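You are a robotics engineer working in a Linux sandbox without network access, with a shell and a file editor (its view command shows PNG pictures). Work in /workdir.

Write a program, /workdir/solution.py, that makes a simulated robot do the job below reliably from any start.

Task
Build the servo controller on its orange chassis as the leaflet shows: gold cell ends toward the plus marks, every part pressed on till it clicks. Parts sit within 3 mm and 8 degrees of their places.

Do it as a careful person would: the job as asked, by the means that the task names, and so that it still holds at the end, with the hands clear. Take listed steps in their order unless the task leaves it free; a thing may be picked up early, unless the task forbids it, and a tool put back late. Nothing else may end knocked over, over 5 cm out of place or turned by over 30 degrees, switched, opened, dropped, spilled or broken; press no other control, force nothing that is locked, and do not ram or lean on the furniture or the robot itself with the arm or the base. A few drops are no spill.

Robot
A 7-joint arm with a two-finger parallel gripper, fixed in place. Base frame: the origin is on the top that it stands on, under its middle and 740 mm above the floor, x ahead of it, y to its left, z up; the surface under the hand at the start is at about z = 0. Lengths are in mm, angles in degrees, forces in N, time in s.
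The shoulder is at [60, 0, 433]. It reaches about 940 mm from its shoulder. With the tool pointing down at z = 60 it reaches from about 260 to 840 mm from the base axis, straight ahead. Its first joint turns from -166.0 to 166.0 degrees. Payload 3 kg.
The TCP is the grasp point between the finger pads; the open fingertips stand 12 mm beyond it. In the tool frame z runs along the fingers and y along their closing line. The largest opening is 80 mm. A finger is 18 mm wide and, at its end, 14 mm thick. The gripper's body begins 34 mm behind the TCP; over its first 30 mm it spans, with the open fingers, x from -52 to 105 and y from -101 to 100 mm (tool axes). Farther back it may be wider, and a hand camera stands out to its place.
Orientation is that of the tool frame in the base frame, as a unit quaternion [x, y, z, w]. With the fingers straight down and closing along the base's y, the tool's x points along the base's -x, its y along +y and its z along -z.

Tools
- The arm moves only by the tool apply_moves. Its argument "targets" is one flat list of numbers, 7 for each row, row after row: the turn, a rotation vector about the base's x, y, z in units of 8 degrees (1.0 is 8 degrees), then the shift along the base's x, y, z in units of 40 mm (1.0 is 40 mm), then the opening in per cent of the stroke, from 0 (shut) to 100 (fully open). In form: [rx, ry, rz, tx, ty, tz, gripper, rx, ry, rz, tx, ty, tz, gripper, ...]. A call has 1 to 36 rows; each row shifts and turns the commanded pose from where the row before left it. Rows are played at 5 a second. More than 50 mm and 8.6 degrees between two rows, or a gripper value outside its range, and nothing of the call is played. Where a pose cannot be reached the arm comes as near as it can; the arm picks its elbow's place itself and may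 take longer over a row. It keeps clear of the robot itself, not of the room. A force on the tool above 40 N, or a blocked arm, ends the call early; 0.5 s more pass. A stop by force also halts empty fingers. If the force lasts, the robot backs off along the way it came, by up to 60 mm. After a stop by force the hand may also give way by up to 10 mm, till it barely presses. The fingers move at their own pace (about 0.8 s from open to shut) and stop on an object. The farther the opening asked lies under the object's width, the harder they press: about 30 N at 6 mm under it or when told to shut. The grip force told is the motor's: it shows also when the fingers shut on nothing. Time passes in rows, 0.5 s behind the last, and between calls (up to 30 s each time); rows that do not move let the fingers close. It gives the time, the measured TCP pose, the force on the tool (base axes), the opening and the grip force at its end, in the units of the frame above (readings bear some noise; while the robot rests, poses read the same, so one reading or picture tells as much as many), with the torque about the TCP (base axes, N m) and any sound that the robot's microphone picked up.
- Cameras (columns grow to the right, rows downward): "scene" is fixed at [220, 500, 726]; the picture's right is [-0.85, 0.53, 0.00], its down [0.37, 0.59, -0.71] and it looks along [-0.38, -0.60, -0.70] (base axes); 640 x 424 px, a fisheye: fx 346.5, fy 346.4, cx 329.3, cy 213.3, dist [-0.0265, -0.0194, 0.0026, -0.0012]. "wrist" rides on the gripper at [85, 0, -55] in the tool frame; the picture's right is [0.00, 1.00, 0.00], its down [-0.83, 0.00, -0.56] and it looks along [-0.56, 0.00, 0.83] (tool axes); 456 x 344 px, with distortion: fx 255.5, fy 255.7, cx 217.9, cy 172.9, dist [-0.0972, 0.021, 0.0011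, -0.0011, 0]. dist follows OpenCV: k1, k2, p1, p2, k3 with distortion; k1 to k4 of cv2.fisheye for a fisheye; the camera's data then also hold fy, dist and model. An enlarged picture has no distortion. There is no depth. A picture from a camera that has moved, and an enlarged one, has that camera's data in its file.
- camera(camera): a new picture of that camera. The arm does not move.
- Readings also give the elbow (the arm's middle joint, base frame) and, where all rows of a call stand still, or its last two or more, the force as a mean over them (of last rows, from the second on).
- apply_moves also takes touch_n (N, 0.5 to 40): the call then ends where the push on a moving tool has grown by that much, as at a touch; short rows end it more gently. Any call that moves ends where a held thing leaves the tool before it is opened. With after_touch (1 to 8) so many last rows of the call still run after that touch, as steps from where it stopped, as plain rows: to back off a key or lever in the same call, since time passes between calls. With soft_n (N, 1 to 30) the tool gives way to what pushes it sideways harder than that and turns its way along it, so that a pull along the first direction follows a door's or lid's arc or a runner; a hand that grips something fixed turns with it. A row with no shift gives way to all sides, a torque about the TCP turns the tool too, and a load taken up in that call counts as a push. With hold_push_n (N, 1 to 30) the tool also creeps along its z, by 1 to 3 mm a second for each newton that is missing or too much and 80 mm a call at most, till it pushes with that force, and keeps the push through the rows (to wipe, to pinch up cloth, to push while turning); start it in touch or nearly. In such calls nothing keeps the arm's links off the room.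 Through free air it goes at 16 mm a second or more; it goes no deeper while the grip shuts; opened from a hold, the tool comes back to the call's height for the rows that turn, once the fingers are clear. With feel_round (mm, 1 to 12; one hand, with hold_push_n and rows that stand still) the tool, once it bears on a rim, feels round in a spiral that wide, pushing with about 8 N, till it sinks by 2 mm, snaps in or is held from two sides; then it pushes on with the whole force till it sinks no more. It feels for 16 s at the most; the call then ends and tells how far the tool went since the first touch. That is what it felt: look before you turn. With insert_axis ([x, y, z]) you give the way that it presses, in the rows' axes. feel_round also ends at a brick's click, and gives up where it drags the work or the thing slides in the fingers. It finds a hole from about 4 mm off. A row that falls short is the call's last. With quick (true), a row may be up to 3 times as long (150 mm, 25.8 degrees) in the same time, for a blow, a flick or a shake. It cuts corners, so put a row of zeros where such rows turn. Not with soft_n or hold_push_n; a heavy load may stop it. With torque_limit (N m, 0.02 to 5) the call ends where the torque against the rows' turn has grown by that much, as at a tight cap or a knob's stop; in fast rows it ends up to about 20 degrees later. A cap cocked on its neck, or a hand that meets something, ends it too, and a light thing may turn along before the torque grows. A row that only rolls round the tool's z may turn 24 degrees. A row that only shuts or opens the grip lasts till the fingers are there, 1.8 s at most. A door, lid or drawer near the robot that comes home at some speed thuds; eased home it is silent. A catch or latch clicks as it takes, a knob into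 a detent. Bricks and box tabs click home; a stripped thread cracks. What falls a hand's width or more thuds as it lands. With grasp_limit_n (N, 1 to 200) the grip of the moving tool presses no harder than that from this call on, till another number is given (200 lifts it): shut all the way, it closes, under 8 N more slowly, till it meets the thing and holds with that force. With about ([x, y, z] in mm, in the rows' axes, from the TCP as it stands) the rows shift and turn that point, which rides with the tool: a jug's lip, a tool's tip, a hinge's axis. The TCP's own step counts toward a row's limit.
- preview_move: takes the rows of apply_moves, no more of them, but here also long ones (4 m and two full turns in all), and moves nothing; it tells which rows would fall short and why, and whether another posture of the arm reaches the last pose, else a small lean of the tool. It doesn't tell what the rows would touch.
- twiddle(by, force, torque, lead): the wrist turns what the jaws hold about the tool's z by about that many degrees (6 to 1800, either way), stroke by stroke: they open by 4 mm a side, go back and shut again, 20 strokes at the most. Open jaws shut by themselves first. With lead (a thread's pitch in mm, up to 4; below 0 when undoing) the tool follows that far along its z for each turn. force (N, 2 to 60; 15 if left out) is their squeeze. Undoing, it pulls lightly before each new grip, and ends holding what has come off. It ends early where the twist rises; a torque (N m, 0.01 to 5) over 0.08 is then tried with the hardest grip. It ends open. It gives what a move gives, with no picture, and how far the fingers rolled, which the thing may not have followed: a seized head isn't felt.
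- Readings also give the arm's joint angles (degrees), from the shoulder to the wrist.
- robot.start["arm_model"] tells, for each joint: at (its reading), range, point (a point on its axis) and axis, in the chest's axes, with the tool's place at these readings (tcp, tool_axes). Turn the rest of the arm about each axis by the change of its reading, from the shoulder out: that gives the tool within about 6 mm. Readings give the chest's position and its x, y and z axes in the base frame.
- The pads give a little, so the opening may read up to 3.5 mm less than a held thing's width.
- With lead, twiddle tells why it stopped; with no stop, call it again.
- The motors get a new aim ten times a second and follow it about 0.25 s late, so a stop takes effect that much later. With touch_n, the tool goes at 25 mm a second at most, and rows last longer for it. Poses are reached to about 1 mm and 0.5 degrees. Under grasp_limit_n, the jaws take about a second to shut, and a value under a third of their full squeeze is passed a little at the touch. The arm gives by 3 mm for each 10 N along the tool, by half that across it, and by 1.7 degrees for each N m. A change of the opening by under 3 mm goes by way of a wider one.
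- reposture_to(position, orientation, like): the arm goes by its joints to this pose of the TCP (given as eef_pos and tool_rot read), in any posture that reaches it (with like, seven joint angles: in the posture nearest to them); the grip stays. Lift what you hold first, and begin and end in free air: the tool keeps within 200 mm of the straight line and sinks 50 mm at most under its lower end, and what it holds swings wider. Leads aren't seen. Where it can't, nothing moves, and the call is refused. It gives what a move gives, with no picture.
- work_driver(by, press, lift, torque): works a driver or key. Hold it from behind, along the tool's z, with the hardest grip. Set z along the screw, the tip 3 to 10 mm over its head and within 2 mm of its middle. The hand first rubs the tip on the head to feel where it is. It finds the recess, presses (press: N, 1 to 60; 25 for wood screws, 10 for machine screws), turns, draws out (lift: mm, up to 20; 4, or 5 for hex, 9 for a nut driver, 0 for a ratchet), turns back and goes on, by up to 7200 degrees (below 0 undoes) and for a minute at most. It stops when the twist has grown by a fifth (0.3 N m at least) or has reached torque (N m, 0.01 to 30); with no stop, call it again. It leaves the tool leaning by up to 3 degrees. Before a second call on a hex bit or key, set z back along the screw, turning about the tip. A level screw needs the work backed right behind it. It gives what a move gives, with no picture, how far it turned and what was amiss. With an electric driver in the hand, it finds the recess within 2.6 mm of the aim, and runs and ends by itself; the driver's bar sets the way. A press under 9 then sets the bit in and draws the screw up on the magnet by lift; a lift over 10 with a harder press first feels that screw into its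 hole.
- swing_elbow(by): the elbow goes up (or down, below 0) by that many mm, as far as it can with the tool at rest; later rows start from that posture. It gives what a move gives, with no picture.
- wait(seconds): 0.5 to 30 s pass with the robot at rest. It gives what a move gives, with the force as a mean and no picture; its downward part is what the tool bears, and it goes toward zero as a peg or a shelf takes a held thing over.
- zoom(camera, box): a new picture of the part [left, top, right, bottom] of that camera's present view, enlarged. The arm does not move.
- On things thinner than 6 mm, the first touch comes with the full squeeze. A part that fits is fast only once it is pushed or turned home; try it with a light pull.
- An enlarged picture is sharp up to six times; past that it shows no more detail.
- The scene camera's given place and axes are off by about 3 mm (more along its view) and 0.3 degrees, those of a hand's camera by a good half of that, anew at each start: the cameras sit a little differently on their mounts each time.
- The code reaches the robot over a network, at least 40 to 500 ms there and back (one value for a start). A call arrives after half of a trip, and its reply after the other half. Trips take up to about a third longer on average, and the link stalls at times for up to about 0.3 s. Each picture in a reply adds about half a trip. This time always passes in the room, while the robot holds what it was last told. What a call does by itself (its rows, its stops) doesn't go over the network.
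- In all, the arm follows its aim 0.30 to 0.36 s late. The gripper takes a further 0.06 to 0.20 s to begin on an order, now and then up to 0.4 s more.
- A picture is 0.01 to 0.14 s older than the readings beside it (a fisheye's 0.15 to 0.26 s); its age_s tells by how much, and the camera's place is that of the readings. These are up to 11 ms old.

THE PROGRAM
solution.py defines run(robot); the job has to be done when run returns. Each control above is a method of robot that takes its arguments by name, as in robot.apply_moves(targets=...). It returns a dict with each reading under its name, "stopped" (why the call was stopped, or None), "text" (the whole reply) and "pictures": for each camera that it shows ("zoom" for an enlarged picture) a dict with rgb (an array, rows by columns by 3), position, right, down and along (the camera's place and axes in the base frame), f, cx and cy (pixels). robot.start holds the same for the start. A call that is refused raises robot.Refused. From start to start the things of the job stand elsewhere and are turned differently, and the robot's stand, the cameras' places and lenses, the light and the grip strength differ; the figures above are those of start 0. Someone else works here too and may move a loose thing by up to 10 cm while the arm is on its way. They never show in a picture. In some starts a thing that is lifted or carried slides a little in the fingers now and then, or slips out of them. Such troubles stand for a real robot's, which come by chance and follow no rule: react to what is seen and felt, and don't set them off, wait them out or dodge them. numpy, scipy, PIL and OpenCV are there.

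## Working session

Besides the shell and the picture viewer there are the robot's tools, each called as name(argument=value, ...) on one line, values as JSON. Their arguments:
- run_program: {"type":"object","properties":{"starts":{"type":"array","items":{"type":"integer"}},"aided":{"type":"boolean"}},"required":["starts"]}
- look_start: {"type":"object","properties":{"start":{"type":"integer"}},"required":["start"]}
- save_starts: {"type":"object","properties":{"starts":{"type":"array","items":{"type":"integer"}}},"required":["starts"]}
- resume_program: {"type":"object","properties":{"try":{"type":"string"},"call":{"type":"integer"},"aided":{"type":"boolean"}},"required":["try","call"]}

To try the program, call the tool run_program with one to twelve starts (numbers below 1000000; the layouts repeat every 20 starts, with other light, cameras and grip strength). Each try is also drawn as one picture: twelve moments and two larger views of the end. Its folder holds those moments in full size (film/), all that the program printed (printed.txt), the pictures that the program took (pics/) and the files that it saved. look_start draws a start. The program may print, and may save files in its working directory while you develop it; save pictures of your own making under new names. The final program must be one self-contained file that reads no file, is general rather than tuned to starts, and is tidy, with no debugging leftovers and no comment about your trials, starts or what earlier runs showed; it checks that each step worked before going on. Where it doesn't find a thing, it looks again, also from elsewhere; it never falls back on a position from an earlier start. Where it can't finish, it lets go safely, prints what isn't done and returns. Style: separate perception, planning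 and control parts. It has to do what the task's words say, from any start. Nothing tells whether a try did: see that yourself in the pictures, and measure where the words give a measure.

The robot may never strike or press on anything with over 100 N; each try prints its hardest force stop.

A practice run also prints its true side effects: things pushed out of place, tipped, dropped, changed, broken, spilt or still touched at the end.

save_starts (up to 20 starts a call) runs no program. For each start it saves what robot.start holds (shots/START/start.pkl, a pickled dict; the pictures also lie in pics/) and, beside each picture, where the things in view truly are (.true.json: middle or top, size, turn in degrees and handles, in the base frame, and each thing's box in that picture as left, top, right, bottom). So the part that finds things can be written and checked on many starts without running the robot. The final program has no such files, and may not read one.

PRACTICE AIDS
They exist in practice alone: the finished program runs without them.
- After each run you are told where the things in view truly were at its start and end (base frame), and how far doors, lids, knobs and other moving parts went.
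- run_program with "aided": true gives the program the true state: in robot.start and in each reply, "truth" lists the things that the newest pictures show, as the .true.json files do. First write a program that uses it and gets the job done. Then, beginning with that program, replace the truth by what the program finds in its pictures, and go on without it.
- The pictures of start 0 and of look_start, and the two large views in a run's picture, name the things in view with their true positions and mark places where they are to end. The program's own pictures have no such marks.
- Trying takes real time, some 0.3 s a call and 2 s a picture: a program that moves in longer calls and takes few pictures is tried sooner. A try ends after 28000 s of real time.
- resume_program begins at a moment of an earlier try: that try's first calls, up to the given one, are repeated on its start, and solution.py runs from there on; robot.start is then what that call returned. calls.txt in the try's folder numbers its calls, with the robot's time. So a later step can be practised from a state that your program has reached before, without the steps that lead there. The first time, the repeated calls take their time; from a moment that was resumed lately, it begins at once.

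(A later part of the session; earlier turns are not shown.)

run_program(starts=[20,21,22,23,24,25,26,27,28,29], aided=true)

```text
start 20: the program ran to its end; ended at 144 s after 122 calls; force stops 0; side effects: none; picture: runs/028_start20/film.png
truly, at the start (base frame, mm): main board middle [320.0, 287.0, 26.0], turned -163.0 degrees; display module middle [423.0, 185.0, 9.0], turned 52.0 degrees; driver module middle [398.0, 68.0, 11.0], turned -120.0 degrees; relay middle [172.0, 147.0, 11.0], turned -2.0 degrees; fuse middle [424.0, 128.0, 10.0], turned 90.0 degrees; terminal block middle [243.0, 150.0, 10.0], turned 152.0 degrees; buzzer middle [340.0, -200.0, 9.0], turned -177.0 degrees; lithium cell middle [397.0, 7.0, 9.0], turned -137.0 degrees; lithium cell middle [374.0, -137.0, 9.0], turned 117.0 degrees; controller hood middle [369.0, -402.0, 29.0], turned 153.0 degrees; knob middle [131.0, -355.0, 9.0], turned 161.0 degrees; counterweight middle [365.0, 425.0, 7.0], turned -90.0 degrees; forearm link middle [397.0, 590.0, 113.0], turned to 25.0 degrees (shut -30.0, open 45.0); lower arm link middle [322.0, 590.0, 132.0], turned to 25.0 degrees (shut -20.0, open 40.0); joint servo middle [282.0, 380.0, 16.0], turned 96.0 degrees; joint servo middle [278.0, 445.0, 16.0], turned -84.0 degrees
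truly, at the end (base frame, mm): main board middle [320.0, 287.0, 26.0], turned -163.0 degrees; display module middle [423.0, 185.0, 9.0], turned 52.0 degrees; driver module middle [398.0, 68.0, 11.0], turned -120.0 degrees; relay middle [172.0, 147.0, 11.0], turned -2.0 degrees; fuse middle [424.0, 128.0, 10.0], turned 90.0 degrees; terminal block middle [243.0, 150.0, 10.0], turned 152.0 degrees; buzzer middle [340.0, -200.0, 9.0], turned -177.0 degrees; lithium cell middle [397.0, 7.0, 9.0], turned -137.0 degrees; lithium cell middle [374.0, -137.0, 9.0], turned 117.0 degrees; controller hood middle [369.0, -402.0, 29.0], turned 153.0 degrees; knob middle [131.0, -355.0, 9.0], turned 161.0 degrees; index pin middle [195.0, 435.0, 33.0], turned -90.0 degrees; thumb nut middle [200.0, 365.0, 7.0], turned -90.0 degrees; lower arm link middle [322.0, 590.0, 132.0], turned to 25.0 degrees (shut -20.0, open 40.0); joint servo middle [282.0, 380.0, 16.0], turned 96.0 degrees; pin stand middle [195.0, 435.0, 11.0], turned -90.0 degrees
truly, parts that move: forearm link turns from -30 (shut) to 45 (open) degrees: 25 at the start, 25 to 25 on the way, 25 at the end; lower arm link turns from -20 (shut) to 40 (open) degrees: 25 at the start, 25 to 25 on the way, 25 at the end
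[11] REFUSED 70 [  23.7   14.8   -5.5  162.9  134.8  -15.  -102.1] [ 14.4  19.9  -5.3 160.  142.7  -6.2 -13.8] it found no way there; nothing moved 79.9
[11] REFUSED 23 [ 18.9  18.5  -8.2 160.  145.2  -9.  -49.7] [ 14.4  19.9  -5.3 160.  142.7  -6.2 -13.8] it found no way there; nothing moved 79.9
[11] REFUSED 8 [ 18.9  18.5  -8.2 160.  145.2  -9.  -49.7] [ 17.4  19.   -7.2 160.  144.4  -8.1 -37.7] it found no way there; nothing moved 79.9
[11] REFUSED 8 [ 17.5  18.7  -7.4 159.6 146.   -9.3 -49.2] [ 15.9  19.4  -6.3 160.  143.6  -7.1 -25.7] it found no way there; nothing moved 79.9
[11]     short [-0.6  0.1  6.9] [0.  0.4 0.3]
Could not look at [261. -47.]: the arm found no way
[13] chassis [270.3 -50.1   0.1] -90.09257212618503 [ 1.4 -1.3 -2.1] [ 0.1 -0.1  0.1] 7 [0.88, 0.81, 0.88, 0.75, 0.83, 0.72, 0.78]
[13] plus {1: array([ 71.,  99.,  68.,  84.,  61.,  54., 108.]), -1: array([ 7.,  4., 12.,  5., 50., 13.])}
[13] plus {1: array([66., 43., 61., 62., 57., 34.]), -1: array([ 6.,  7.,  3.,  9.,  3., 11., 17.])}
[86] found main board 0.66 [320.4 288.4] -163 T[-0.4 -1.4  0.5] yaw 0.2 tilt 0
[86] found display module 0.82 [424.2 185.5] 52 T[-1.2 -0.5  0.6] yaw 0.3 tilt 0
[86] found driver module 0.85 [398.8  69.2] 59 T[-0.8 -1.2  0.6] yaw 0.7 tilt 0
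[86] found relay 0.88 [173.2 148. ] 179 T[-1.2 -1.   0.5] yaw -0.6 tilt 0
[86] found fuse 0.89 [424.9 128.9] 90 T[-0.9 -0.9  0.5] yaw 0.3 tilt 0
[86] found terminal block 0.86 [244.4 151.4] 152 T[-1.4 -1.4  0.3] yaw -0.0 tilt 0
[86] found buzzer 0.92 [ 340.7 -199.6] 9 T[-0.7 -0.4 -0.1] yaw -0.0 tilt 0
[86] found first cell 0.93 [398.4   7.9] -137 T[-1.4 -1.  -0. ] yaw -0.2 tilt 0
[86] found second cell 0.8 [ 374.4 -137.1] 117 T[-0.5  0.2 -0. ] yaw -0.1 tilt 0
[86] found hood 0.92 [ 369.4 -402.1] 153 T[-0.4  0.1  0. ] yaw -0.3 tilt 0
[86] found knob 0.91 [ 131.6 -353.4] 2 T[-0.6 -1.6  0.6] yaw -0.0 tilt 0
[86] found cell rest 0.92 [ 196.1 -229. ] 90 T?
[86] == main board  cpu 13 call 118
MISSING []

start 21: the program ran to its end; ended at 84 s after 94 calls; force stops 0; side effects: none; picture: runs/028_start21/film.png
truly, at the start (base frame, mm): main board middle [169.0, 344.0, 26.0], turned -50.0 degrees; display module middle [3.0, 244.0, 9.0], turned -16.0 degrees; driver module middle [97.0, 311.0, 11.0], turned 47.0 degrees; relay middle [278.0, 367.0, 11.0], turned 76.0 degrees; fuse middle [416.0, 214.0, 10.0], turned -9.0 degrees; terminal block middle [382.0, 163.0, 10.0], turned 54.0 degrees; buzzer middle [279.0, 223.0, 9.0], turned 18.0 degrees; lithium cell middle [518.0, -156.0, 9.0], turned 163.0 degrees; lithium cell middle [380.0, -286.0, 9.0], turned -124.0 degrees; controller hood middle [583.0, -33.0, 29.0], turned -34.0 degrees; knob middle [417.0, -18.0, 9.0], turned 145.0 degrees; servo controller leaflet middle [520.0, 308.0, 133.0], turned -45.0 degrees
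truly, at the end (base frame, mm): main board middle [169.0, 344.0, 26.0], turned -50.0 degrees; display module middle [3.0, 244.0, 9.0], turned -16.0 degrees; driver module middle [97.0, 311.0, 11.0], turned 47.0 degrees; relay middle [278.0, 367.0, 11.0], turned 76.0 degrees; fuse middle [416.0, 214.0, 10.0], turned -9.0 degrees; terminal block middle [382.0, 163.0, 10.0], turned 54.0 degrees; buzzer middle [279.0, 223.0, 9.0], turned 18.0 degrees; lithium cell middle [518.0, -156.0, 9.0], turned 163.0 degrees; lithium cell middle [380.0, -286.0, 9.0], turned -124.0 degrees; controller hood middle [583.0, -33.0, 29.0], turned -34.0 degrees; knob middle [417.0, -18.0, 9.0], turned 145.0 degrees
truly, parts that move: lower arm link turns from -20 (shut) to 40 (open) degrees: 25 at the start, 25 to 25 on the way, 25 at the end
[14] chassis [297.   84.8   0. ] -44.691360922301776 [ 2.4 -1.9 -0.8] [ 0.2 -0.1 -0.4] 8 [0.85, 0.78, 0.88, 0.74, 0.87, 0.74, 0.77, 0.76]
[14] plus {1: array([61., 68., 59., 48., 69., 51., 37., 69.]), -1: array([ 2.,  3.,  8.,  4., 25., 58., 18.])}
[14] plus {1: array([59., 37., 70., 42., 83., 50., 28.]), -1: array([ 4.,  7.,  4.,  9.,  4., 27., 11., 22.])}
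[63] found main board 0.8 [168.6 345.7] -50 T[ 0.4 -1.7  0.5] yaw -0.3 tilt 0
[63] found display module 0.67 [  2.2 241.7] 165 T[0.8 2.3 0.6] yaw -0.9 tilt 0
[63] found driver module 0.93 [ 96.9 311.1] 47 T[ 0.1 -0.1  0.6] yaw -0.5 tilt 0
[63] found relay 0.81 [277.3 368.8] 77 T[ 0.7 -1.8  0.5] yaw -0.8 tilt 0
[63] found fuse 0.89 [415.4 216. ] -9 T[ 0.6 -2.   0.5] yaw -0.3 tilt 0
[63] found terminal block 0.87 [382.5 164.8] 55 T[-0.5 -1.8  0.3] yaw -0.6 tilt 0
[63] found first cell 0.85 [ 383.1 -284.9] -124 T[-3.2 -1.2 -0. ] yaw 0.1 tilt 0
[63] found second cell 0.83 [ 520.6 -154.6] 163 T[-2.6 -1.4 -0. ] yaw -0.2 tilt 0
[63] found hood 0.9 [584.9 -31.7] -34 T[-1.9 -1.3  0. ] yaw -0.1 tilt 0
[63] found knob 0.96 [418.7 -16.6] 1 T[-1.7 -1.4  0.6] yaw -0.0 tilt 0
[63] found cell rest 0.89 [373.  -94.5] 135 T?
[63] == main board  cpu 12 call 94
MISSING ['buzzer']

start 22: the program ran to its end; ended at 124 s after 102 calls; force stops 0; side effects: none; picture: runs/028_start22/film.png
truly, at the start (base frame, mm): main board middle [416.0, 229.0, 26.0], turned -88.0 degrees; display module middle [407.0, -94.0, 9.0], turned -50.0 degrees; driver module middle [364.0, 110.0, 11.0], turned -164.0 degrees; relay middle [174.0, 218.0, 11.0], turned 125.0 degrees; fuse middle [416.0, 32.0, 10.0], turned -106.0 degrees; terminal block middle [257.0, 126.0, 10.0], turned -77.0 degrees; buzzer middle [220.0, 270.0, 9.0], turned -35.0 degrees; lithium cell middle [289.0, -206.0, 9.0], turned -83.0 degrees; lithium cell middle [144.0, -351.0, 9.0], turned 71.0 degrees; controller hood middle [379.0, -408.0, 29.0], turned -120.0 degrees; knob middle [371.0, -171.0, 9.0], turned -163.0 degrees; forearm link middle [397.0, 590.0, 113.0], turned to 25.0 degrees (shut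 -30.0, open 45.0); lower arm link middle [322.0, 590.0, 132.0], turned to 25.0 degrees (shut -20.0, open 40.0); counterweight middle [365.0, 425.0, 7.0], turned -90.0 degrees; joint servo middle [282.0, 380.0, 16.0], turned 96.0 degrees; joint servo middle [278.0, 445.0, 16.0], turned -84.0 degrees
truly, at the end (base frame, mm): main board middle [416.0, 229.0, 26.0], turned -88.0 degrees; display module middle [407.0, -94.0, 9.0], turned -50.0 degrees; driver module middle [364.0, 110.0, 11.0], turned -164.0 degrees; relay middle [174.0, 218.0, 11.0], turned 125.0 degrees; fuse middle [416.0, 32.0, 10.0], turned -106.0 degrees; terminal block middle [257.0, 126.0, 10.0], turned -77.0 degrees; buzzer middle [220.0, 270.0, 9.0], turned -35.0 degrees; lithium cell middle [289.0, -206.0, 9.0], turned -83.0 degrees; lithium cell middle [144.0, -351.0, 9.0], turned 71.0 degrees; controller hood middle [379.0, -408.0, 29.0], turned -120.0 degrees; knob middle [371.0, -171.0, 9.0], turned -163.0 degrees; index pin middle [195.0, 435.0, 33.0], turned -90.0 degrees; thumb nut middle [200.0, 365.0, 7.0], turned -90.0 degrees; lower arm link middle [322.0, 590.0, 132.0], turned to 25.0 degrees (shut -20.0, open 40.0); joint servo middle [282.0, 380.0, 16.0], turned 96.0 degrees; pin stand middle [195.0, 435.0, 11.0], turned -90.0 degrees
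truly, parts that move: forearm link turns from -30 (shut) to 45 (open) degrees: 25 at the start, 25 to 25 on the way, 25 at the end; lower arm link turns from -20 (shut) to 40 (open) degrees: 25 at the start, 25 to 25 on the way, 25 at the end
[11] REFUSED 70 [ 19.6  14.1  -0.3 164.4 131.8 -15.1 -97.5] [ 13.3  19.6  -3.9 160.7 142.2  -6.  -12.5] it found no way there; nothing moved 80.0
[11] REFUSED 23 [ 15.2  15.7   1.3 163.7 132.4 -12.4 -65.7] [ 15.4  17.8  -2.7 161.9 138.7  -9.  -40.9] it found no way there; nothing moved 80.0
[11] REFUSED 8 [ 15.6  17.1  -1.8 162.1 138.  -10.9 -56.4] [ 15.4  17.8  -2.7 161.9 138.7  -9.  -40.9] it found no way there; nothing moved 80.0
[11] REFUSED 23 [ 15.6  17.7  -3.6 161.3 142.   -9.8 -50.5] [ 13.3  19.6  -3.9 160.7 142.2  -6.  -12.5] it found no way there; nothing moved 80.0
[11] REFUSED 8 [ 15.6  17.7  -3.6 161.3 142.   -9.8 -50.5] [ 14.8  18.3  -3.7 161.1 142.1  -8.5 -37.8] it found no way there; nothing moved 80.0
[11]     short [-0.8  0.5  4.4] [-0.1 -0.6 -0.6]
Could not look at [258. -47.]: the arm found no way
[13] chassis [270.  -50.1  -0. ] -89.94711291731186 [-1.3  0.5  2.1] [ 0.2 -0.2 -0.2] 7 [0.88, 0.8, 0.89, 0.74, 0.88, 0.77, 0.77]
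[13] plus {1: array([55., 80., 60., 58., 55., 38., 76.]), -1: array([ 4.,  3., 11.,  4., 19., 10.])}
[13] plus {1: array([59., 41., 58., 65., 48., 34.]), -1: array([ 4.,  8.,  5., 11.,  4., 10., 10.])}
[64] found main board 0.75 [417.3 229.7] -88 T[-1.3 -0.7  0.5] yaw 0.5 tilt 0
[64] found display module 0.8 [408.  -94.5] 130 T[-1.   0.5  0.6] yaw 0.1 tilt 0
[64] found driver module 0.85 [365.2 110.5] 16 T[-1.2 -0.5  0.6] yaw -0.1 tilt 0
[64] found relay 0.9 [174.5 218.3] 125 T[-0.5 -0.3  0.5] yaw -0.4 tilt 0
[64] found fuse 0.86 [416.9  33.1] 74 T[-0.9 -1.1  0.5] yaw 0.2 tilt 0
[64] found terminal block 0.9 [257.1 126.2] 103 T[-0.1 -0.2  0.3] yaw -0.3 tilt 0
[64] found buzzer 0.79 [220.  271.1] 8 T[ 0.  -1.1 -0.1] yaw 0.0 tilt 0
[64] found first cell 0.78 [ 144.7 -351.5] 71 T[-0.6  0.6  0. ] yaw 0.3 tilt 0
[64] found second cell 0.78 [ 290.5 -204.8] -82 T[-1.5 -1.2 -0. ] yaw -1.3 tilt 0
[64] found hood 0.89 [ 380.4 -408. ] -120 T[-1.4 -0.   0. ] yaw 0.2 tilt 0
[64] found knob 0.92 [ 372.4 -170.8] 0 T[-1.4 -0.2  0.6] yaw 0.0 tilt 0
[64] found cell rest 0.85 [ 196.4 -230.1] 90 T?
[64] == main board  cpu 10 call 97
MISSING []

start 23: the program ran to its end; ended at 81 s after 85 calls; force stops 0; side effects: none; picture: runs/028_start23/film.png
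truly, at the start (base frame, mm): main board middle [395.0, -149.0, 26.0], turned 38.0 degrees; display module middle [273.0, 50.0, 9.0], turned -63.0 degrees; driver module middle [381.0, 1.0, 11.0], turned -71.0 degrees; relay middle [324.0, -93.0, 11.0], turned -143.0 degrees; fuse middle [253.0, -62.0, 10.0], turned -128.0 degrees; terminal block middle [383.0, 60.0, 10.0], turned -40.0 degrees; lithium cell middle [170.0, -419.0, 9.0], turned -115.0 degrees; lithium cell middle [254.0, -264.0, 9.0], turned -129.0 degrees; controller hood middle [30.0, -521.0, 29.0], turned 9.0 degrees; servo controller leaflet middle [431.0, -406.0, 133.0], turned -136.0 degrees; joint servo middle [504.0, 105.0, 16.0], turned 51.0 degrees; counterweight middle [594.0, 78.0, 7.0], turned -135.0 degrees
truly, at the end (base frame, mm): main board middle [395.0, -149.0, 26.0], turned 38.0 degrees; display module middle [273.0, 50.0, 9.0], turned -63.0 degrees; driver module middle [381.0, 1.0, 11.0], turned -71.0 degrees; relay middle [324.0, -93.0, 11.0], turned -143.0 degrees; fuse middle [253.0, -62.0, 10.0], turned -128.0 degrees; terminal block middle [383.0, 60.0, 10.0], turned -40.0 degrees; lithium cell middle [170.0, -419.0, 9.0], turned -115.0 degrees; lithium cell middle [254.0, -264.0, 9.0], turned -129.0 degrees; controller hood middle [30.0, -521.0, 29.0], turned 9.0 degrees; knob middle [8.0, -350.0, 9.0], turned -146.0 degrees
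[14] chassis [ 191.  -190.8    0.3] -134.8129342133362 [ 1.4 -0.3 -0.4] [ 0.  -0.1 -0.4] 8 [0.88, 0.86, 0.89, 0.81, 0.86, 0.73, 0.76, 0.78]
[14] plus {1: array([105., 120., 114.,  96.,  83., 110.,  96., 140.]), -1: array([ 8.,  9.,  7., 11.,  7., 70., 22.])}
[14] plus {1: array([80., 47., 68., 83., 51., 78., 47.]), -1: array([ 6.,  5.,  4., 14.,  5., 12., 14., 25.])}
[57] found main board 0.87 [ 396.9 -149.6] 38 T[-1.9  0.6  0.5] yaw -0.3 tilt 0
[57] found display module 0.79 [273.1  50.1] 117 T[-0.1 -0.1  0.6] yaw -0.0 tilt 0
[57] found driver module 0.89 [382.    0.5] 109 T[-1.   0.5  0.6] yaw 0.1 tilt 0
[57] found relay 0.92 [325.3 -92.9] 37 T[-1.3 -0.1  0.5] yaw -0.3 tilt 0
[57] found fuse 0.82 [254.1 -62.9] 52 T[-1.1  0.9  0.5] yaw 0.3 tilt 0
[57] found terminal block 0.92 [384.1  59.9] 140 T[-1.1  0.1  0.3] yaw -0.2 tilt 0
[57] found buzzer 0.91 [ 113.1 -336.3] 0 T?
[57] found first cell 0.92 [ 257.  -264.4] -129 T[-3.   0.3 -0. ] yaw -0.3 tilt 0
[57] found second cell 0.88 [ 173.8 -418.7] -115 T[-3.9 -0.4 -0. ] yaw 0.1 tilt 0
[57] found hood 0.96 [  31.9 -522. ] 9 T[-1.9  1.   0. ] yaw 0.2 tilt 0
[57] found knob 0.92 [  10.1 -351.2] -5 T[-2.1  1.2  0.6] yaw -0.0 tilt 0
[57] found cell rest 0.85 [  12.2 -266.4] 45 T?
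[57] == main board  cpu 10 call 85
MISSING []

start 24: the program ran to its end; ended at 90 s after 87 calls; force stops 0; side effects: none; picture: runs/028_start24/film.png
truly, at the start (base frame, mm): main board middle [399.0, 218.0, 26.0], turned 83.0 degrees; display module middle [267.0, 389.0, 9.0], turned 118.0 degrees; driver module middle [279.0, 262.0, 11.0], turned 41.0 degrees; relay middle [407.0, 107.0, 11.0], turned 21.0 degrees; fuse middle [249.0, 217.0, 10.0], turned 117.0 degrees; terminal block middle [408.0, -14.0, 10.0], turned -34.0 degrees; buzzer middle [140.0, 270.0, 9.0], turned 61.0 degrees; lithium cell middle [195.0, -284.0, 9.0], turned 91.0 degrees; lithium cell middle [452.0, -180.0, 9.0], turned -122.0 degrees; controller hood middle [344.0, -194.0, 29.0], turned -92.0 degrees; knob middle [153.0, -248.0, 9.0], turned 151.0 degrees; counterweight middle [365.0, 525.0, 7.0], turned -90.0 degrees; joint servo middle [282.0, 480.0, 16.0], turned 96.0 degrees; joint servo middle [278.0, 545.0, 16.0], turned -84.0 degrees; servo controller leaflet middle [597.0, 45.0, 133.0], turned -90.0 degrees; forearm link middle [397.0, 690.0, 113.0], turned to 25.0 degrees (shut -30.0, open 45.0)
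truly, at the end (base frame, mm): main board middle [399.0, 218.0, 26.0], turned 83.0 degrees; display module middle [267.0, 389.0, 9.0], turned 118.0 degrees; driver module middle [279.0, 262.0, 11.0], turned 41.0 degrees; relay middle [407.0, 107.0, 11.0], turned 21.0 degrees; fuse middle [249.0, 217.0, 10.0], turned 117.0 degrees; terminal block middle [408.0, -14.0, 10.0], turned -34.0 degrees; buzzer middle [140.0, 270.0, 9.0], turned 61.0 degrees; lithium cell middle [195.0, -284.0, 9.0], turned 91.0 degrees; lithium cell middle [452.0, -180.0, 9.0], turned -122.0 degrees; controller hood middle [344.0, -194.0, 29.0], turned -92.0 degrees; knob middle [153.0, -248.0, 9.0], turned 151.0 degrees; index pin middle [195.0, 535.0, 33.0], turned -90.0 degrees; thumb nut middle [200.0, 465.0, 7.0], turned -90.0 degrees
truly, parts that move: forearm link turns from -30 (shut) to 45 (open) degrees: 25 at the start, 25 to 25 on the way, 25 at the end
[14] chassis [270.   50.1  -0.4] -89.8664778583761 [ 0.7 -0.1 -1.8] [-0.1 -0.1 -0.3] 8 [0.86, 0.77, 0.89, 0.77, 0.89, 0.7, 0.75, 0.74]
[14] plus {1: array([73., 92., 66., 73., 73., 73., 58., 98.]), -1: array([ 3.,  3.,  9.,  4., 30., 53., 11.])}
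[14] plus {1: array([ 68.,  62.,  80.,  66., 112.,  59.,  39.]), -1: array([ 5.,  7.,  5.,  9.,  4., 34., 12., 23.])}
[55] found main board 0.7 [400.  220.1] 83 T[-1.  -2.1  0.5] yaw -0.4 tilt 0
[55] found display module 0.86 [266.8 390.2] 118 T[ 0.2 -1.2  0.6] yaw -0.1 tilt 0
[55] found driver module 0.87 [279.  263.4] 41 T[-0.  -1.4  0.6] yaw -0.4 tilt 0
[55] found relay 0.88 [407.8 108.5] 21 T[-0.8 -1.5  0.5] yaw 0.1 tilt 0
[55] found fuse 0.85 [249.5 217.6] 117 T[-0.5 -0.6  0.5] yaw -0.3 tilt 0
[55] found terminal block 0.95 [409.  -12.8] 147 T[-1.  -1.2  0.3] yaw -0.9 tilt 0
[55] found buzzer 0.83 [140.3 271. ] 0 T[-0.3 -1.  -0.1] yaw -0.0 tilt 0
[55] found first cell 0.9 [ 453.2 -178.4] -122 T[-1.2 -1.7 -0. ] yaw 0.1 tilt 0
[55] found second cell 0.82 [ 197.2 -283.3] 92 T[-2.2 -0.6 -0. ] yaw -0.5 tilt 0
[55] found hood 0.96 [ 345.3 -193.2] -92 T[-1.3 -0.8  0. ] yaw 0.0 tilt 0
[55] found knob 0.89 [ 155.  -247.5] -1 T[-2.  -0.5  0.6] yaw -0.0 tilt 0
[55] found cell rest 0.86 [ 196.3 -129.2] 90 T?
[55] == main board  cpu 11 call 87
MISSING []

start 25: the program ran to its end; ended at 105 s after 93 calls; force stops 0; side effects: none; picture: runs/028_start25/film.png
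truly, at the start (base frame, mm): main board middle [438.0, 452.0, 26.0], turned -20.0 degrees; display module middle [360.0, 217.0, 9.0], turned 171.0 degrees; driver module middle [280.0, 365.0, 11.0], turned -160.0 degrees; relay middle [176.0, 409.0, 11.0], turned -68.0 degrees; fuse middle [316.0, 317.0, 10.0], turned 115.0 degrees; terminal block middle [437.0, 215.0, 10.0], turned 91.0 degrees; buzzer middle [148.0, 327.0, 9.0], turned -115.0 degrees; lithium cell middle [429.0, 36.0, 9.0], turned -153.0 degrees; controller hood middle [329.0, -241.0, 29.0], turned 14.0 degrees; knob middle [371.0, 93.0, 9.0], turned -108.0 degrees; servo controller leaflet middle [595.0, 161.0, 133.0], turned -91.0 degrees; cell rest middle [195.0, -30.0, 7.0], turned -90.0 degrees
truly, at the end (base frame, mm): main board middle [438.0, 452.0, 26.0], turned -20.0 degrees; display module middle [360.0, 217.0, 9.0], turned 171.0 degrees; driver module middle [280.0, 365.0, 11.0], turned -160.0 degrees; relay middle [176.0, 409.0, 11.0], turned -68.0 degrees; fuse middle [316.0, 317.0, 10.0], turned 115.0 degrees; terminal block middle [437.0, 215.0, 10.0], turned 91.0 degrees; buzzer middle [148.0, 327.0, 9.0], turned -115.0 degrees; lithium cell middle [429.0, 36.0, 9.0], turned -153.0 degrees; controller hood middle [329.0, -241.0, 29.0], turned 14.0 degrees; knob middle [371.0, 93.0, 9.0], turned -108.0 degrees
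[12] DEV [ -45.7  -26.    94.9  159.4 -154.1  -11.8   46. ] [ -43.9  -27.6   89.6  161.5 -142.1  -11.9   30.8]
[14] chassis [270.  150.2  -0.2] -89.92175953030333 [-1.1 -0.1  4.8] [-0.1 -0.1  0. ] 8 [0.89, 0.81, 0.9, 0.82, 0.9, 0.67, 0.86, 0.78]
[14] plus {1: array([ 92., 104., 101.,  87.,  91., 111.,  82., 121.]), -1: array([ 6.,  7.,  9.,  5., 18., 13., 45.])}
[14] plus {1: array([ 91.,  78.,  89.,  73., 118.,  89.,  60.]), -1: array([ 3.,  7.,  4.,  9.,  5., 63.,  5., 34.])}
[63] found main board 0.76 [438.6 454.7] -19 T[-0.6 -2.7  0.5] yaw -0.5 tilt 0
[63] found display module 0.66 [362.1 218.2] 171 T[-2.1 -1.2  0.7] yaw 0.2 tilt 0
[63] found driver module 0.82 [280.5 366.1] 21 T[-0.5 -1.1  0.6] yaw -0.5 tilt 0
[63] found relay 0.92 [176.4 410.4] 111 T[-0.4 -1.4  0.5] yaw 1.0 tilt 0
[63] found fuse 0.82 [316.7 316.8] 114 T[-0.7  0.2  0.5] yaw 0.9 tilt 0
[63] found terminal block 0.84 [437.7 215.9] 91 T[-0.7 -0.9  0.3] yaw -0.0 tilt 0
[63] found buzzer 0.88 [148.6 327.3] -6 T[-0.6 -0.3 -0.1] yaw 0.0 tilt 0
[63] found first cell 0.88 [430.9  36.7] -153 T[-2.  -0.8  0. ] yaw -0.2 tilt 0
[63] found second cell 0.83 [  96.4 -194.7] 143 T[332.6 230.7   0. ] yaw 63.9 tilt 0
[63] found hood 0.91 [ 330.7 -241.3] 14 T[-1.7  0.3  0. ] yaw 0.4 tilt 0
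[63] found knob 0.9 [371.9  93.3] -4 T[-0.9 -0.3  0.6] yaw 0.0 tilt 0
[63] found cell rest 0.91 [196.4 -29.6] 90 T?
[63] == main board  cpu 11 call 93
MISSING []

start 26: the program ran to its end; ended at 83 s after 91 calls; force stops 0; side effects: none; picture: runs/028_start26/film.png
truly, at the start (base frame, mm): main board middle [431.0, 469.0, 26.0], turned -74.0 degrees; display module middle [216.0, 441.0, 9.0], turned 162.0 degrees; driver module middle [323.0, 461.0, 11.0], turned 90.0 degrees; relay middle [329.0, 399.0, 11.0], turned -95.0 degrees; terminal block middle [364.0, 129.0, 10.0], turned 161.0 degrees; buzzer middle [234.0, 543.0, 9.0], turned 86.0 degrees; lithium cell middle [240.0, -15.0, 9.0], turned 25.0 degrees; lithium cell middle [390.0, 296.0, 9.0], turned -69.0 degrees; controller hood middle [383.0, -44.0, 29.0], turned -78.0 degrees; knob middle [236.0, -97.0, 9.0], turned 50.0 degrees; servo controller leaflet middle [595.0, 306.0, 133.0], turned -90.0 degrees
truly, at the end (base frame, mm): main board middle [431.0, 469.0, 26.0], turned -74.0 degrees; display module middle [216.0, 441.0, 9.0], turned 162.0 degrees; driver module middle [323.0, 461.0, 11.0], turned 90.0 degrees; relay middle [329.0, 399.0, 11.0], turned -95.0 degrees; fuse middle [257.0, 617.0, 10.0], turned 91.0 degrees; terminal block middle [364.0, 129.0, 10.0], turned 161.0 degrees; buzzer middle [234.0, 543.0, 9.0], turned 86.0 degrees; lithium cell middle [240.0, -15.0, 9.0], turned 25.0 degrees; lithium cell middle [390.0, 296.0, 9.0], turned -69.0 degrees; controller hood middle [383.0, -44.0, 29.0], turned -78.0 degrees; knob middle [236.0, -97.0, 9.0], turned 50.0 degrees
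Could not look at [ 119. -335.]: there is no clear way for the arm
[13] chassis [269.9 250.3   0.1] -89.96471634702814 [ 0.8  0.2 -1.7] [-0.   0.2  0.1] 8 [0.9, 0.79, 0.87, 0.76, 0.88, 0.67, 0.9, 0.74]
[13] plus {1: array([ 89., 110.,  79.,  79.,  78.,  81.,  78., 109.]), -1: array([ 6.,  3., 12.,  3., 16.,  8.,  9.])}
[13] plus {1: array([ 94.,  71.,  80.,  63., 110.,  46.,  57.]), -1: array([ 5.,  7.,  3.,  9.,  3., 39.,  5., 31.])}
[64] found main board 0.73 [431.6 472.2] -74 T[-0.6 -3.2  0.5] yaw -0.5 tilt 0
[64] found display module 0.79 [216.3 442.5] 162 T[-0.3 -1.5  0.6] yaw -0.3 tilt 0
[64] found driver module 0.78 [323.6 463.3] 90 T[-0.6 -2.3  0.6] yaw 0.5 tilt 0
[64] found relay 0.87 [330.1 401.7] 84 T[-1.1 -2.7  0.5] yaw 0.8 tilt 0
[64] found fuse 0.8 [255.8 619. ] 90 T[ 1.2 -2.   0.5] yaw 0.9 tilt 0
[64] found terminal block 0.87 [365.3 130.7] 161 T[-1.3 -1.7  0.3] yaw -0.5 tilt 0
[64] found buzzer 0.82 [233.2 544.3] -6 T[ 0.8 -1.3 -0.1] yaw -0.0 tilt 0
[64] found first cell 0.87 [390.7 297.6] -70 T[-0.6 -1.7 -0. ] yaw 0.7 tilt 0
[64] found second cell 0.83 [240.2 -14.2] 24 T[-0.1 -0.7  0. ] yaw 1.1 tilt 0
[64] found hood 0.97 [383.8 -43.3] -78 T[-0.8 -0.7  0. ] yaw 0.3 tilt 0
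[64] found knob 0.86 [237.3 -96.1] 0 T[-1.3 -0.9  0.6] yaw -0.0 tilt 0
[64] found cell rest 0.85 [195.8  71. ] 90 T?
[64] == main board  cpu 11 call 91
MISSING []

start 27: the program ran to its end; ended at 93 s after 90 calls; force stops 0; side effects: none; picture: runs/028_start27/film.png
truly, at the start (base frame, mm): main board middle [215.0, 298.0, 26.0], turned 31.0 degrees; display module middle [161.0, 90.0, 9.0], turned -137.0 degrees; driver module middle [266.0, 132.0, 11.0], turned 168.0 degrees; relay middle [372.0, 271.0, 11.0], turned -107.0 degrees; fuse middle [235.0, 94.0, 10.0], turned -57.0 degrees; terminal block middle [296.0, 223.0, 10.0], turned 132.0 degrees; buzzer middle [202.0, 168.0, 9.0], turned 48.0 degrees; lithium cell middle [590.0, -61.0, 9.0], turned 165.0 degrees; lithium cell middle [350.0, -133.0, 13.0], turned 150.0 degrees; controller hood middle [597.0, -267.0, 29.0], turned 153.0 degrees; knob middle [507.0, 38.0, 9.0], turned -23.0 degrees; counterweight middle [99.0, 417.0, 7.0], turned -45.0 degrees; joint servo middle [72.0, 327.0, 16.0], turned 141.0 degrees; servo controller leaflet middle [591.0, 237.0, 133.0], turned -45.0 degrees; arm turret middle [-79.0, 474.0, 53.0], turned to -90.0 degrees (shut -135.0, open 45.0)
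truly, at the end (base frame, mm): main board middle [215.0, 298.0, 26.0], turned 31.0 degrees; display module middle [161.0, 90.0, 9.0], turned -137.0 degrees; driver module middle [266.0, 132.0, 11.0], turned 168.0 degrees; relay middle [372.0, 271.0, 11.0], turned -107.0 degrees; fuse middle [235.0, 94.0, 10.0], turned -57.0 degrees; terminal block middle [296.0, 223.0, 10.0], turned 132.0 degrees; buzzer middle [202.0, 168.0, 9.0], turned 48.0 degrees; lithium cell middle [590.0, -61.0, 9.0], turned 165.0 degrees; lithium cell middle [350.0, -133.0, 13.0], turned 150.0 degrees; controller hood middle [597.0, -267.0, 29.0], turned 153.0 degrees; knob middle [507.0, 38.0, 9.0], turned -23.0 degrees; lower arm link middle [-48.0, 503.0, 132.0], turned to 25.0 degrees (shut -20.0, open 40.0); joint servo middle [72.0, 327.0, 16.0], turned 141.0 degrees; forearm link middle [5.0, 557.0, 113.0], turned to 25.0 degrees (shut -30.0, open 45.0); index pin middle [-28.0, 304.0, 33.0], turned -45.0 degrees; counterweight middle [99.0, 417.0, 7.0], turned -45.0 degrees
truly, parts that move: arm turret turns from -135 (shut) to 45 (open) degrees: -90 at the start, -90 to -90 on the way, -90 at the end; forearm link turns from -30 (shut) to 45 (open) degrees: 25 at the start, 25 to 25 on the way, 25 at the end; lower arm link turns from -20 (shut) to 40 (open) degrees: 25 at the start, 25 to 25 on the way, 25 at the end
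[10] DEV [ 112.7   40.8  -46.6  161.   132.3  -10.1 -197. ] [ 113.2   40.1  -45.   163.2  123.7   -9.7 -186.4]
[11] DEV [ -1.7  30.7  10.4 140.5 150.1 -10.6  37. ] [ -0.3  30.9   6.  139.  162.9 -10.5  21.9]
[14] chassis [367.7  14.   -0.2] -44.93150608907625 [0.5 0.1 0.2] [ 0.1 -0.2 -0.2] 8 [0.9, 0.81, 0.9, 0.78, 0.89, 0.7, 0.89, 0.77]
[14] plus {1: array([ 94.,  98.,  93.,  72.,  86., 106.,  92., 114.]), -1: array([ 5.,  5., 11.,  3.,  9.,  9.,  9.])}
[14] plus {1: array([ 97.,  84., 114.,  73., 110., 105.,  73.]), -1: array([ 6., 10.,  5., 10.,  5., 33.,  4., 31.])}
[61] found main board 0.79 [215.7 298. ] 31 T[-0.7 -0.   0.5] yaw -0.3 tilt 0
[61] found display module 0.82 [162.1  90.5] 43 T[-1.1 -0.5  0.6] yaw -0.0 tilt 0
[61] found driver module 0.91 [266.5 133.4] 167 T[-0.5 -1.4  0.6] yaw 0.5 tilt 0
[61] found relay 0.86 [372.4 273.2] 74 T[-0.4 -2.2  0.5] yaw -0.7 tilt 0
[61] found fuse 0.87 [236.1  95. ] 124 T[-1.1 -1.   0.5] yaw -0.7 tilt 0
[61] found terminal block 0.79 [296.1 224.9] 132 T[-0.1 -1.9  0.3] yaw 0.1 tilt 0
[61] found buzzer 0.84 [202.5 169.1] 0 T[-0.5 -1.1 -0.1] yaw -0.0 tilt 0
[61] found first cell 0.81 [ 351.8 -133.2] 150 T[-1.9  0.2  4. ] yaw -0.2 tilt 0
[61] found second cell 0.8 [591.8 -59.8] 165 T[-1.9 -1.2 -0. ] yaw 0.1 tilt 0
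[61] found knob 0.9 [508.6  39.3] -6 T[-1.6 -1.3  0.6] yaw -0.0 tilt 0
[61] found cell rest 0.82 [ 339.8 -152.5] 150 T?
[61] == main board  cpu 11 call 90
MISSING ['hood']

start 28: the program ran to its end; ended at 104 s after 93 calls; force stops 0; side effects: none; picture: runs/028_start28/film.png
truly, at the start (base frame, mm): main board middle [400.0, 363.0, 26.0], turned -99.0 degrees; display module middle [368.0, 211.0, 9.0], turned 99.0 degrees; driver module middle [248.0, 417.0, 11.0], turned -125.0 degrees; relay middle [90.0, 366.0, 11.0], turned -115.0 degrees; fuse middle [526.0, 439.0, 10.0], turned -12.0 degrees; terminal block middle [413.0, 240.0, 10.0], turned 88.0 degrees; buzzer middle [166.0, 435.0, 9.0], turned -29.0 degrees; lithium cell middle [283.0, -28.0, 9.0], turned -82.0 degrees; lithium cell middle [188.0, -141.0, 9.0], turned 74.0 degrees; controller hood middle [428.0, -140.0, 29.0], turned 172.0 degrees; knob middle [442.0, 34.0, 9.0], turned -48.0 degrees; index pin middle [195.0, 635.0, 33.0], turned -90.0 degrees; thumb nut middle [200.0, 565.0, 7.0], turned -90.0 degrees; pin stand middle [195.0, 635.0, 11.0], turned -90.0 degrees; joint servo middle [282.0, 580.0, 16.0], turned 96.0 degrees; joint servo middle [278.0, 645.0, 16.0], turned -84.0 degrees
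truly, at the end (base frame, mm): main board middle [400.0, 363.0, 26.0], turned -99.0 degrees; display module middle [368.0, 211.0, 9.0], turned 99.0 degrees; driver module middle [248.0, 417.0, 11.0], turned -125.0 degrees; relay middle [90.0, 366.0, 11.0], turned -115.0 degrees; fuse middle [526.0, 439.0, 10.0], turned -12.0 degrees; terminal block middle [413.0, 240.0, 10.0], turned 88.0 degrees; buzzer middle [166.0, 435.0, 9.0], turned -29.0 degrees; lithium cell middle [283.0, -28.0, 9.0], turned -82.0 degrees; lithium cell middle [188.0, -141.0, 9.0], turned 74.0 degrees; controller hood middle [428.0, -140.0, 29.0], turned 172.0 degrees; knob middle [442.0, 34.0, 9.0], turned -48.0 degrees
[6] DEV [ 32.8   1.9  10.3 142.2 -48.8  55.5 -51.9] [ 43.4   1.9  -0.3 142.3 -48.6  55.1 -52.2]
[14] chassis [269.9 150.1   0.3] -89.9289220219292 [ 2.7 -1.1  0.4] [ 0.  -0.2 -0.2] 8 [0.87, 0.77, 0.88, 0.77, 0.88, 0.64, 0.72, 0.74]
[14] plus {1: array([ 89., 121.,  93.,  83.,  84.,  73.,  67., 125.]), -1: array([ 6.,  5., 12.,  5., 32., 58., 12.])}
[14] plus {1: array([ 88.,  79.,  85.,  77., 121.,  83.,  59.]), -1: array([ 5.,  8.,  5.,  9.,  4., 54., 11., 26.])}
[60] found main board 0.81 [400.7 365.5] -99 T[-0.7 -2.5  0.5] yaw -0.2 tilt 0
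[60] found display module 0.64 [371.6 212.4] 99 T[-3.6 -1.4  0.6] yaw -0.1 tilt 0
[60] found driver module 0.82 [247.2 417.9] 56 T[ 0.8 -0.9  0.6] yaw -0.6 tilt 0
[60] found relay 0.82 [ 90.  367.6] 64 T[-0.  -1.6  0.5] yaw 1.4 tilt 0
[60] found fuse 0.81 [525.8 441.5] 167 T[ 0.2 -2.5  0.5] yaw 0.9 tilt 0
[60] found terminal block 0.88 [413.8 241. ] 88 T[-0.8 -1.   0.3] yaw 0.2 tilt 0
[60] found buzzer 0.82 [165.9 437.3] 6 T[ 0.1 -2.3 -0.1] yaw -0.0 tilt 0
[60] found first cell 0.95 [284.3 -26.9] -82 T[-1.3 -1.2 -0. ] yaw 0.3 tilt 0
[60] found second cell 0.81 [ 188.9 -141.5] 74 T[-0.8  0.6  0. ] yaw 0.1 tilt 0
[60] found hood 0.92 [ 428.9 -139.7] 172 T[-0.9 -0.3  0. ] yaw -0.2 tilt 0
[60] found knob 0.85 [442.5  34.8] 1 T[-0.5 -0.8  0.6] yaw 0.0 tilt 0
[60] found cell rest 0.91 [195.9 -29.3] 90 T?
[60] == main board  cpu 12 call 93
MISSING []

start 29: the program ran to its end; ended at 110 s after 132 calls; force stops 0; side effects: none; picture: runs/028_start29/film.png
truly, at the start (base frame, mm): main board middle [593.0, 6.0, 26.0], turned -141.0 degrees; display module middle [313.0, 199.0, 9.0], turned -154.0 degrees; driver module middle [535.0, 123.0, 11.0], turned 77.0 degrees; relay middle [474.0, -162.0, 11.0], turned 158.0 degrees; fuse middle [387.0, 16.0, 10.0], turned 125.0 degrees; terminal block middle [466.0, -37.0, 10.0], turned -8.0 degrees; lithium cell middle [40.0, -256.0, 9.0], turned 49.0 degrees; lithium cell middle [366.0, -217.0, 9.0], turned 16.0 degrees; controller hood middle [175.0, -302.0, 29.0], turned -136.0 degrees; knob middle [288.0, -339.0, 9.0], turned 23.0 degrees; servo controller leaflet middle [535.0, -310.0, 133.0], turned -136.0 degrees; cell rest middle [117.0, -159.0, 7.0], turned -135.0 degrees
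truly, at the end (base frame, mm): main board middle [593.0, 6.0, 26.0], turned -141.0 degrees; display module middle [313.0, 199.0, 9.0], turned -154.0 degrees; driver module middle [535.0, 123.0, 11.0], turned 77.0 degrees; relay middle [474.0, -162.0, 11.0], turned 158.0 degrees; fuse middle [387.0, 16.0, 10.0], turned 125.0 degrees; terminal block middle [466.0, -37.0, 10.0], turned -8.0 degrees; buzzer middle [288.0, 124.0, 9.0], turned 138.0 degrees; lithium cell middle [40.0, -256.0, 9.0], turned 49.0 degrees; lithium cell middle [366.0, -217.0, 9.0], turned 16.0 degrees; controller hood middle [175.0, -302.0, 29.0], turned -136.0 degrees
truly, parts that move: lower arm link turns from -20 (shut) to 40 (open) degrees: 25 at the start, 25 to 25 on the way, 25 at the end
[13] REFUSED 70 [  96.5   32.9  -33.1  170.9  119.   -14.6 -167.8] [ 61.3  29.6 -27.7 165.4 116.8  -2.  -68.4] it found no way there; nothing moved 79.9
[13] REFUSED 23 [  96.5   32.9  -33.1  170.9  119.   -14.6 -167.8] [  84.8   31.8  -31.3  169.1  118.3  -10.4 -134.7] it found no way there; nothing moved 79.9
[13] REFUSED 8 [  92.9   32.6  -32.6  170.6  118.1  -13.  -155.8] [  88.7   32.2  -31.9  169.7  118.5  -11.8 -145.7] it found no way there; nothing moved 79.9
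[13]     short [1.8 2.5 7.6] [-0.2 -0.3  0.1]
Could not look at [291. -79.]: the arm found no way
[13] chassis [297.  -84.9  -0.2] -135.08587868985884 [ 0.8  0.4 -0.7] [-0.   0.  -0.1] 7 [0.86, 0.79, 0.85, 0.8, 0.89, 0.81, 0.9]
[13] plus {1: array([112., 106.,  88.,  82.,  94.,  74.,  91.]), -1: array([7., 4., 4., 5., 4.])}
[13] plus {1: array([101.,  73.,  90.,  84.,  69.,  43.,  47.]), -1: array([4., 7., 4., 6., 3., 7., 5.])}
[99] found main board 0.85 [594.8   5.7] -141 T[-1.8  0.3  0.5] yaw 0.4 tilt 0
[99] found display module 0.78 [314.5 199.1] 26 T[-1.5 -0.1  0.7] yaw 0.4 tilt 0
[99] found driver module 0.91 [535.6 123.9] 77 T[-0.6 -0.9  0.6] yaw 0.2 tilt 0
[99] found relay 0.95 [ 475.9 -161.9] 158 T[-1.9 -0.1  0.5] yaw -0.3 tilt 0
[99] found fuse 0.93 [388.5  15.9] 125 T[-1.5  0.1  0.5] yaw 0.1 tilt 0
[99] found terminal block 0.91 [467.8 -37.1] 172 T[-1.8  0.1  0.3] yaw -0.4 tilt 0
[99] found buzzer 0.88 [289.9 124.2] -2 T[-1.9 -0.2 -0.1] yaw 0.0 tilt 0
[99] found first cell 0.92 [ 366.7 -217.5] 16 T[-0.6  0.6 -0. ] yaw 0.0 tilt 0
[99] found second cell 0.86 [  41.3 -255.4] 49 T[-1.3 -0.5 -0. ] yaw -0.3 tilt 0
[99] found hood 0.86 [ 176.3 -300.8] -136 T[-1.3 -1.2  0. ] yaw -0.3 tilt 0
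[99] found knob 0.93 [ 288.6 -338.6] 0 T?
[99] == main board  cpu 13 call 129
MISSING []
```

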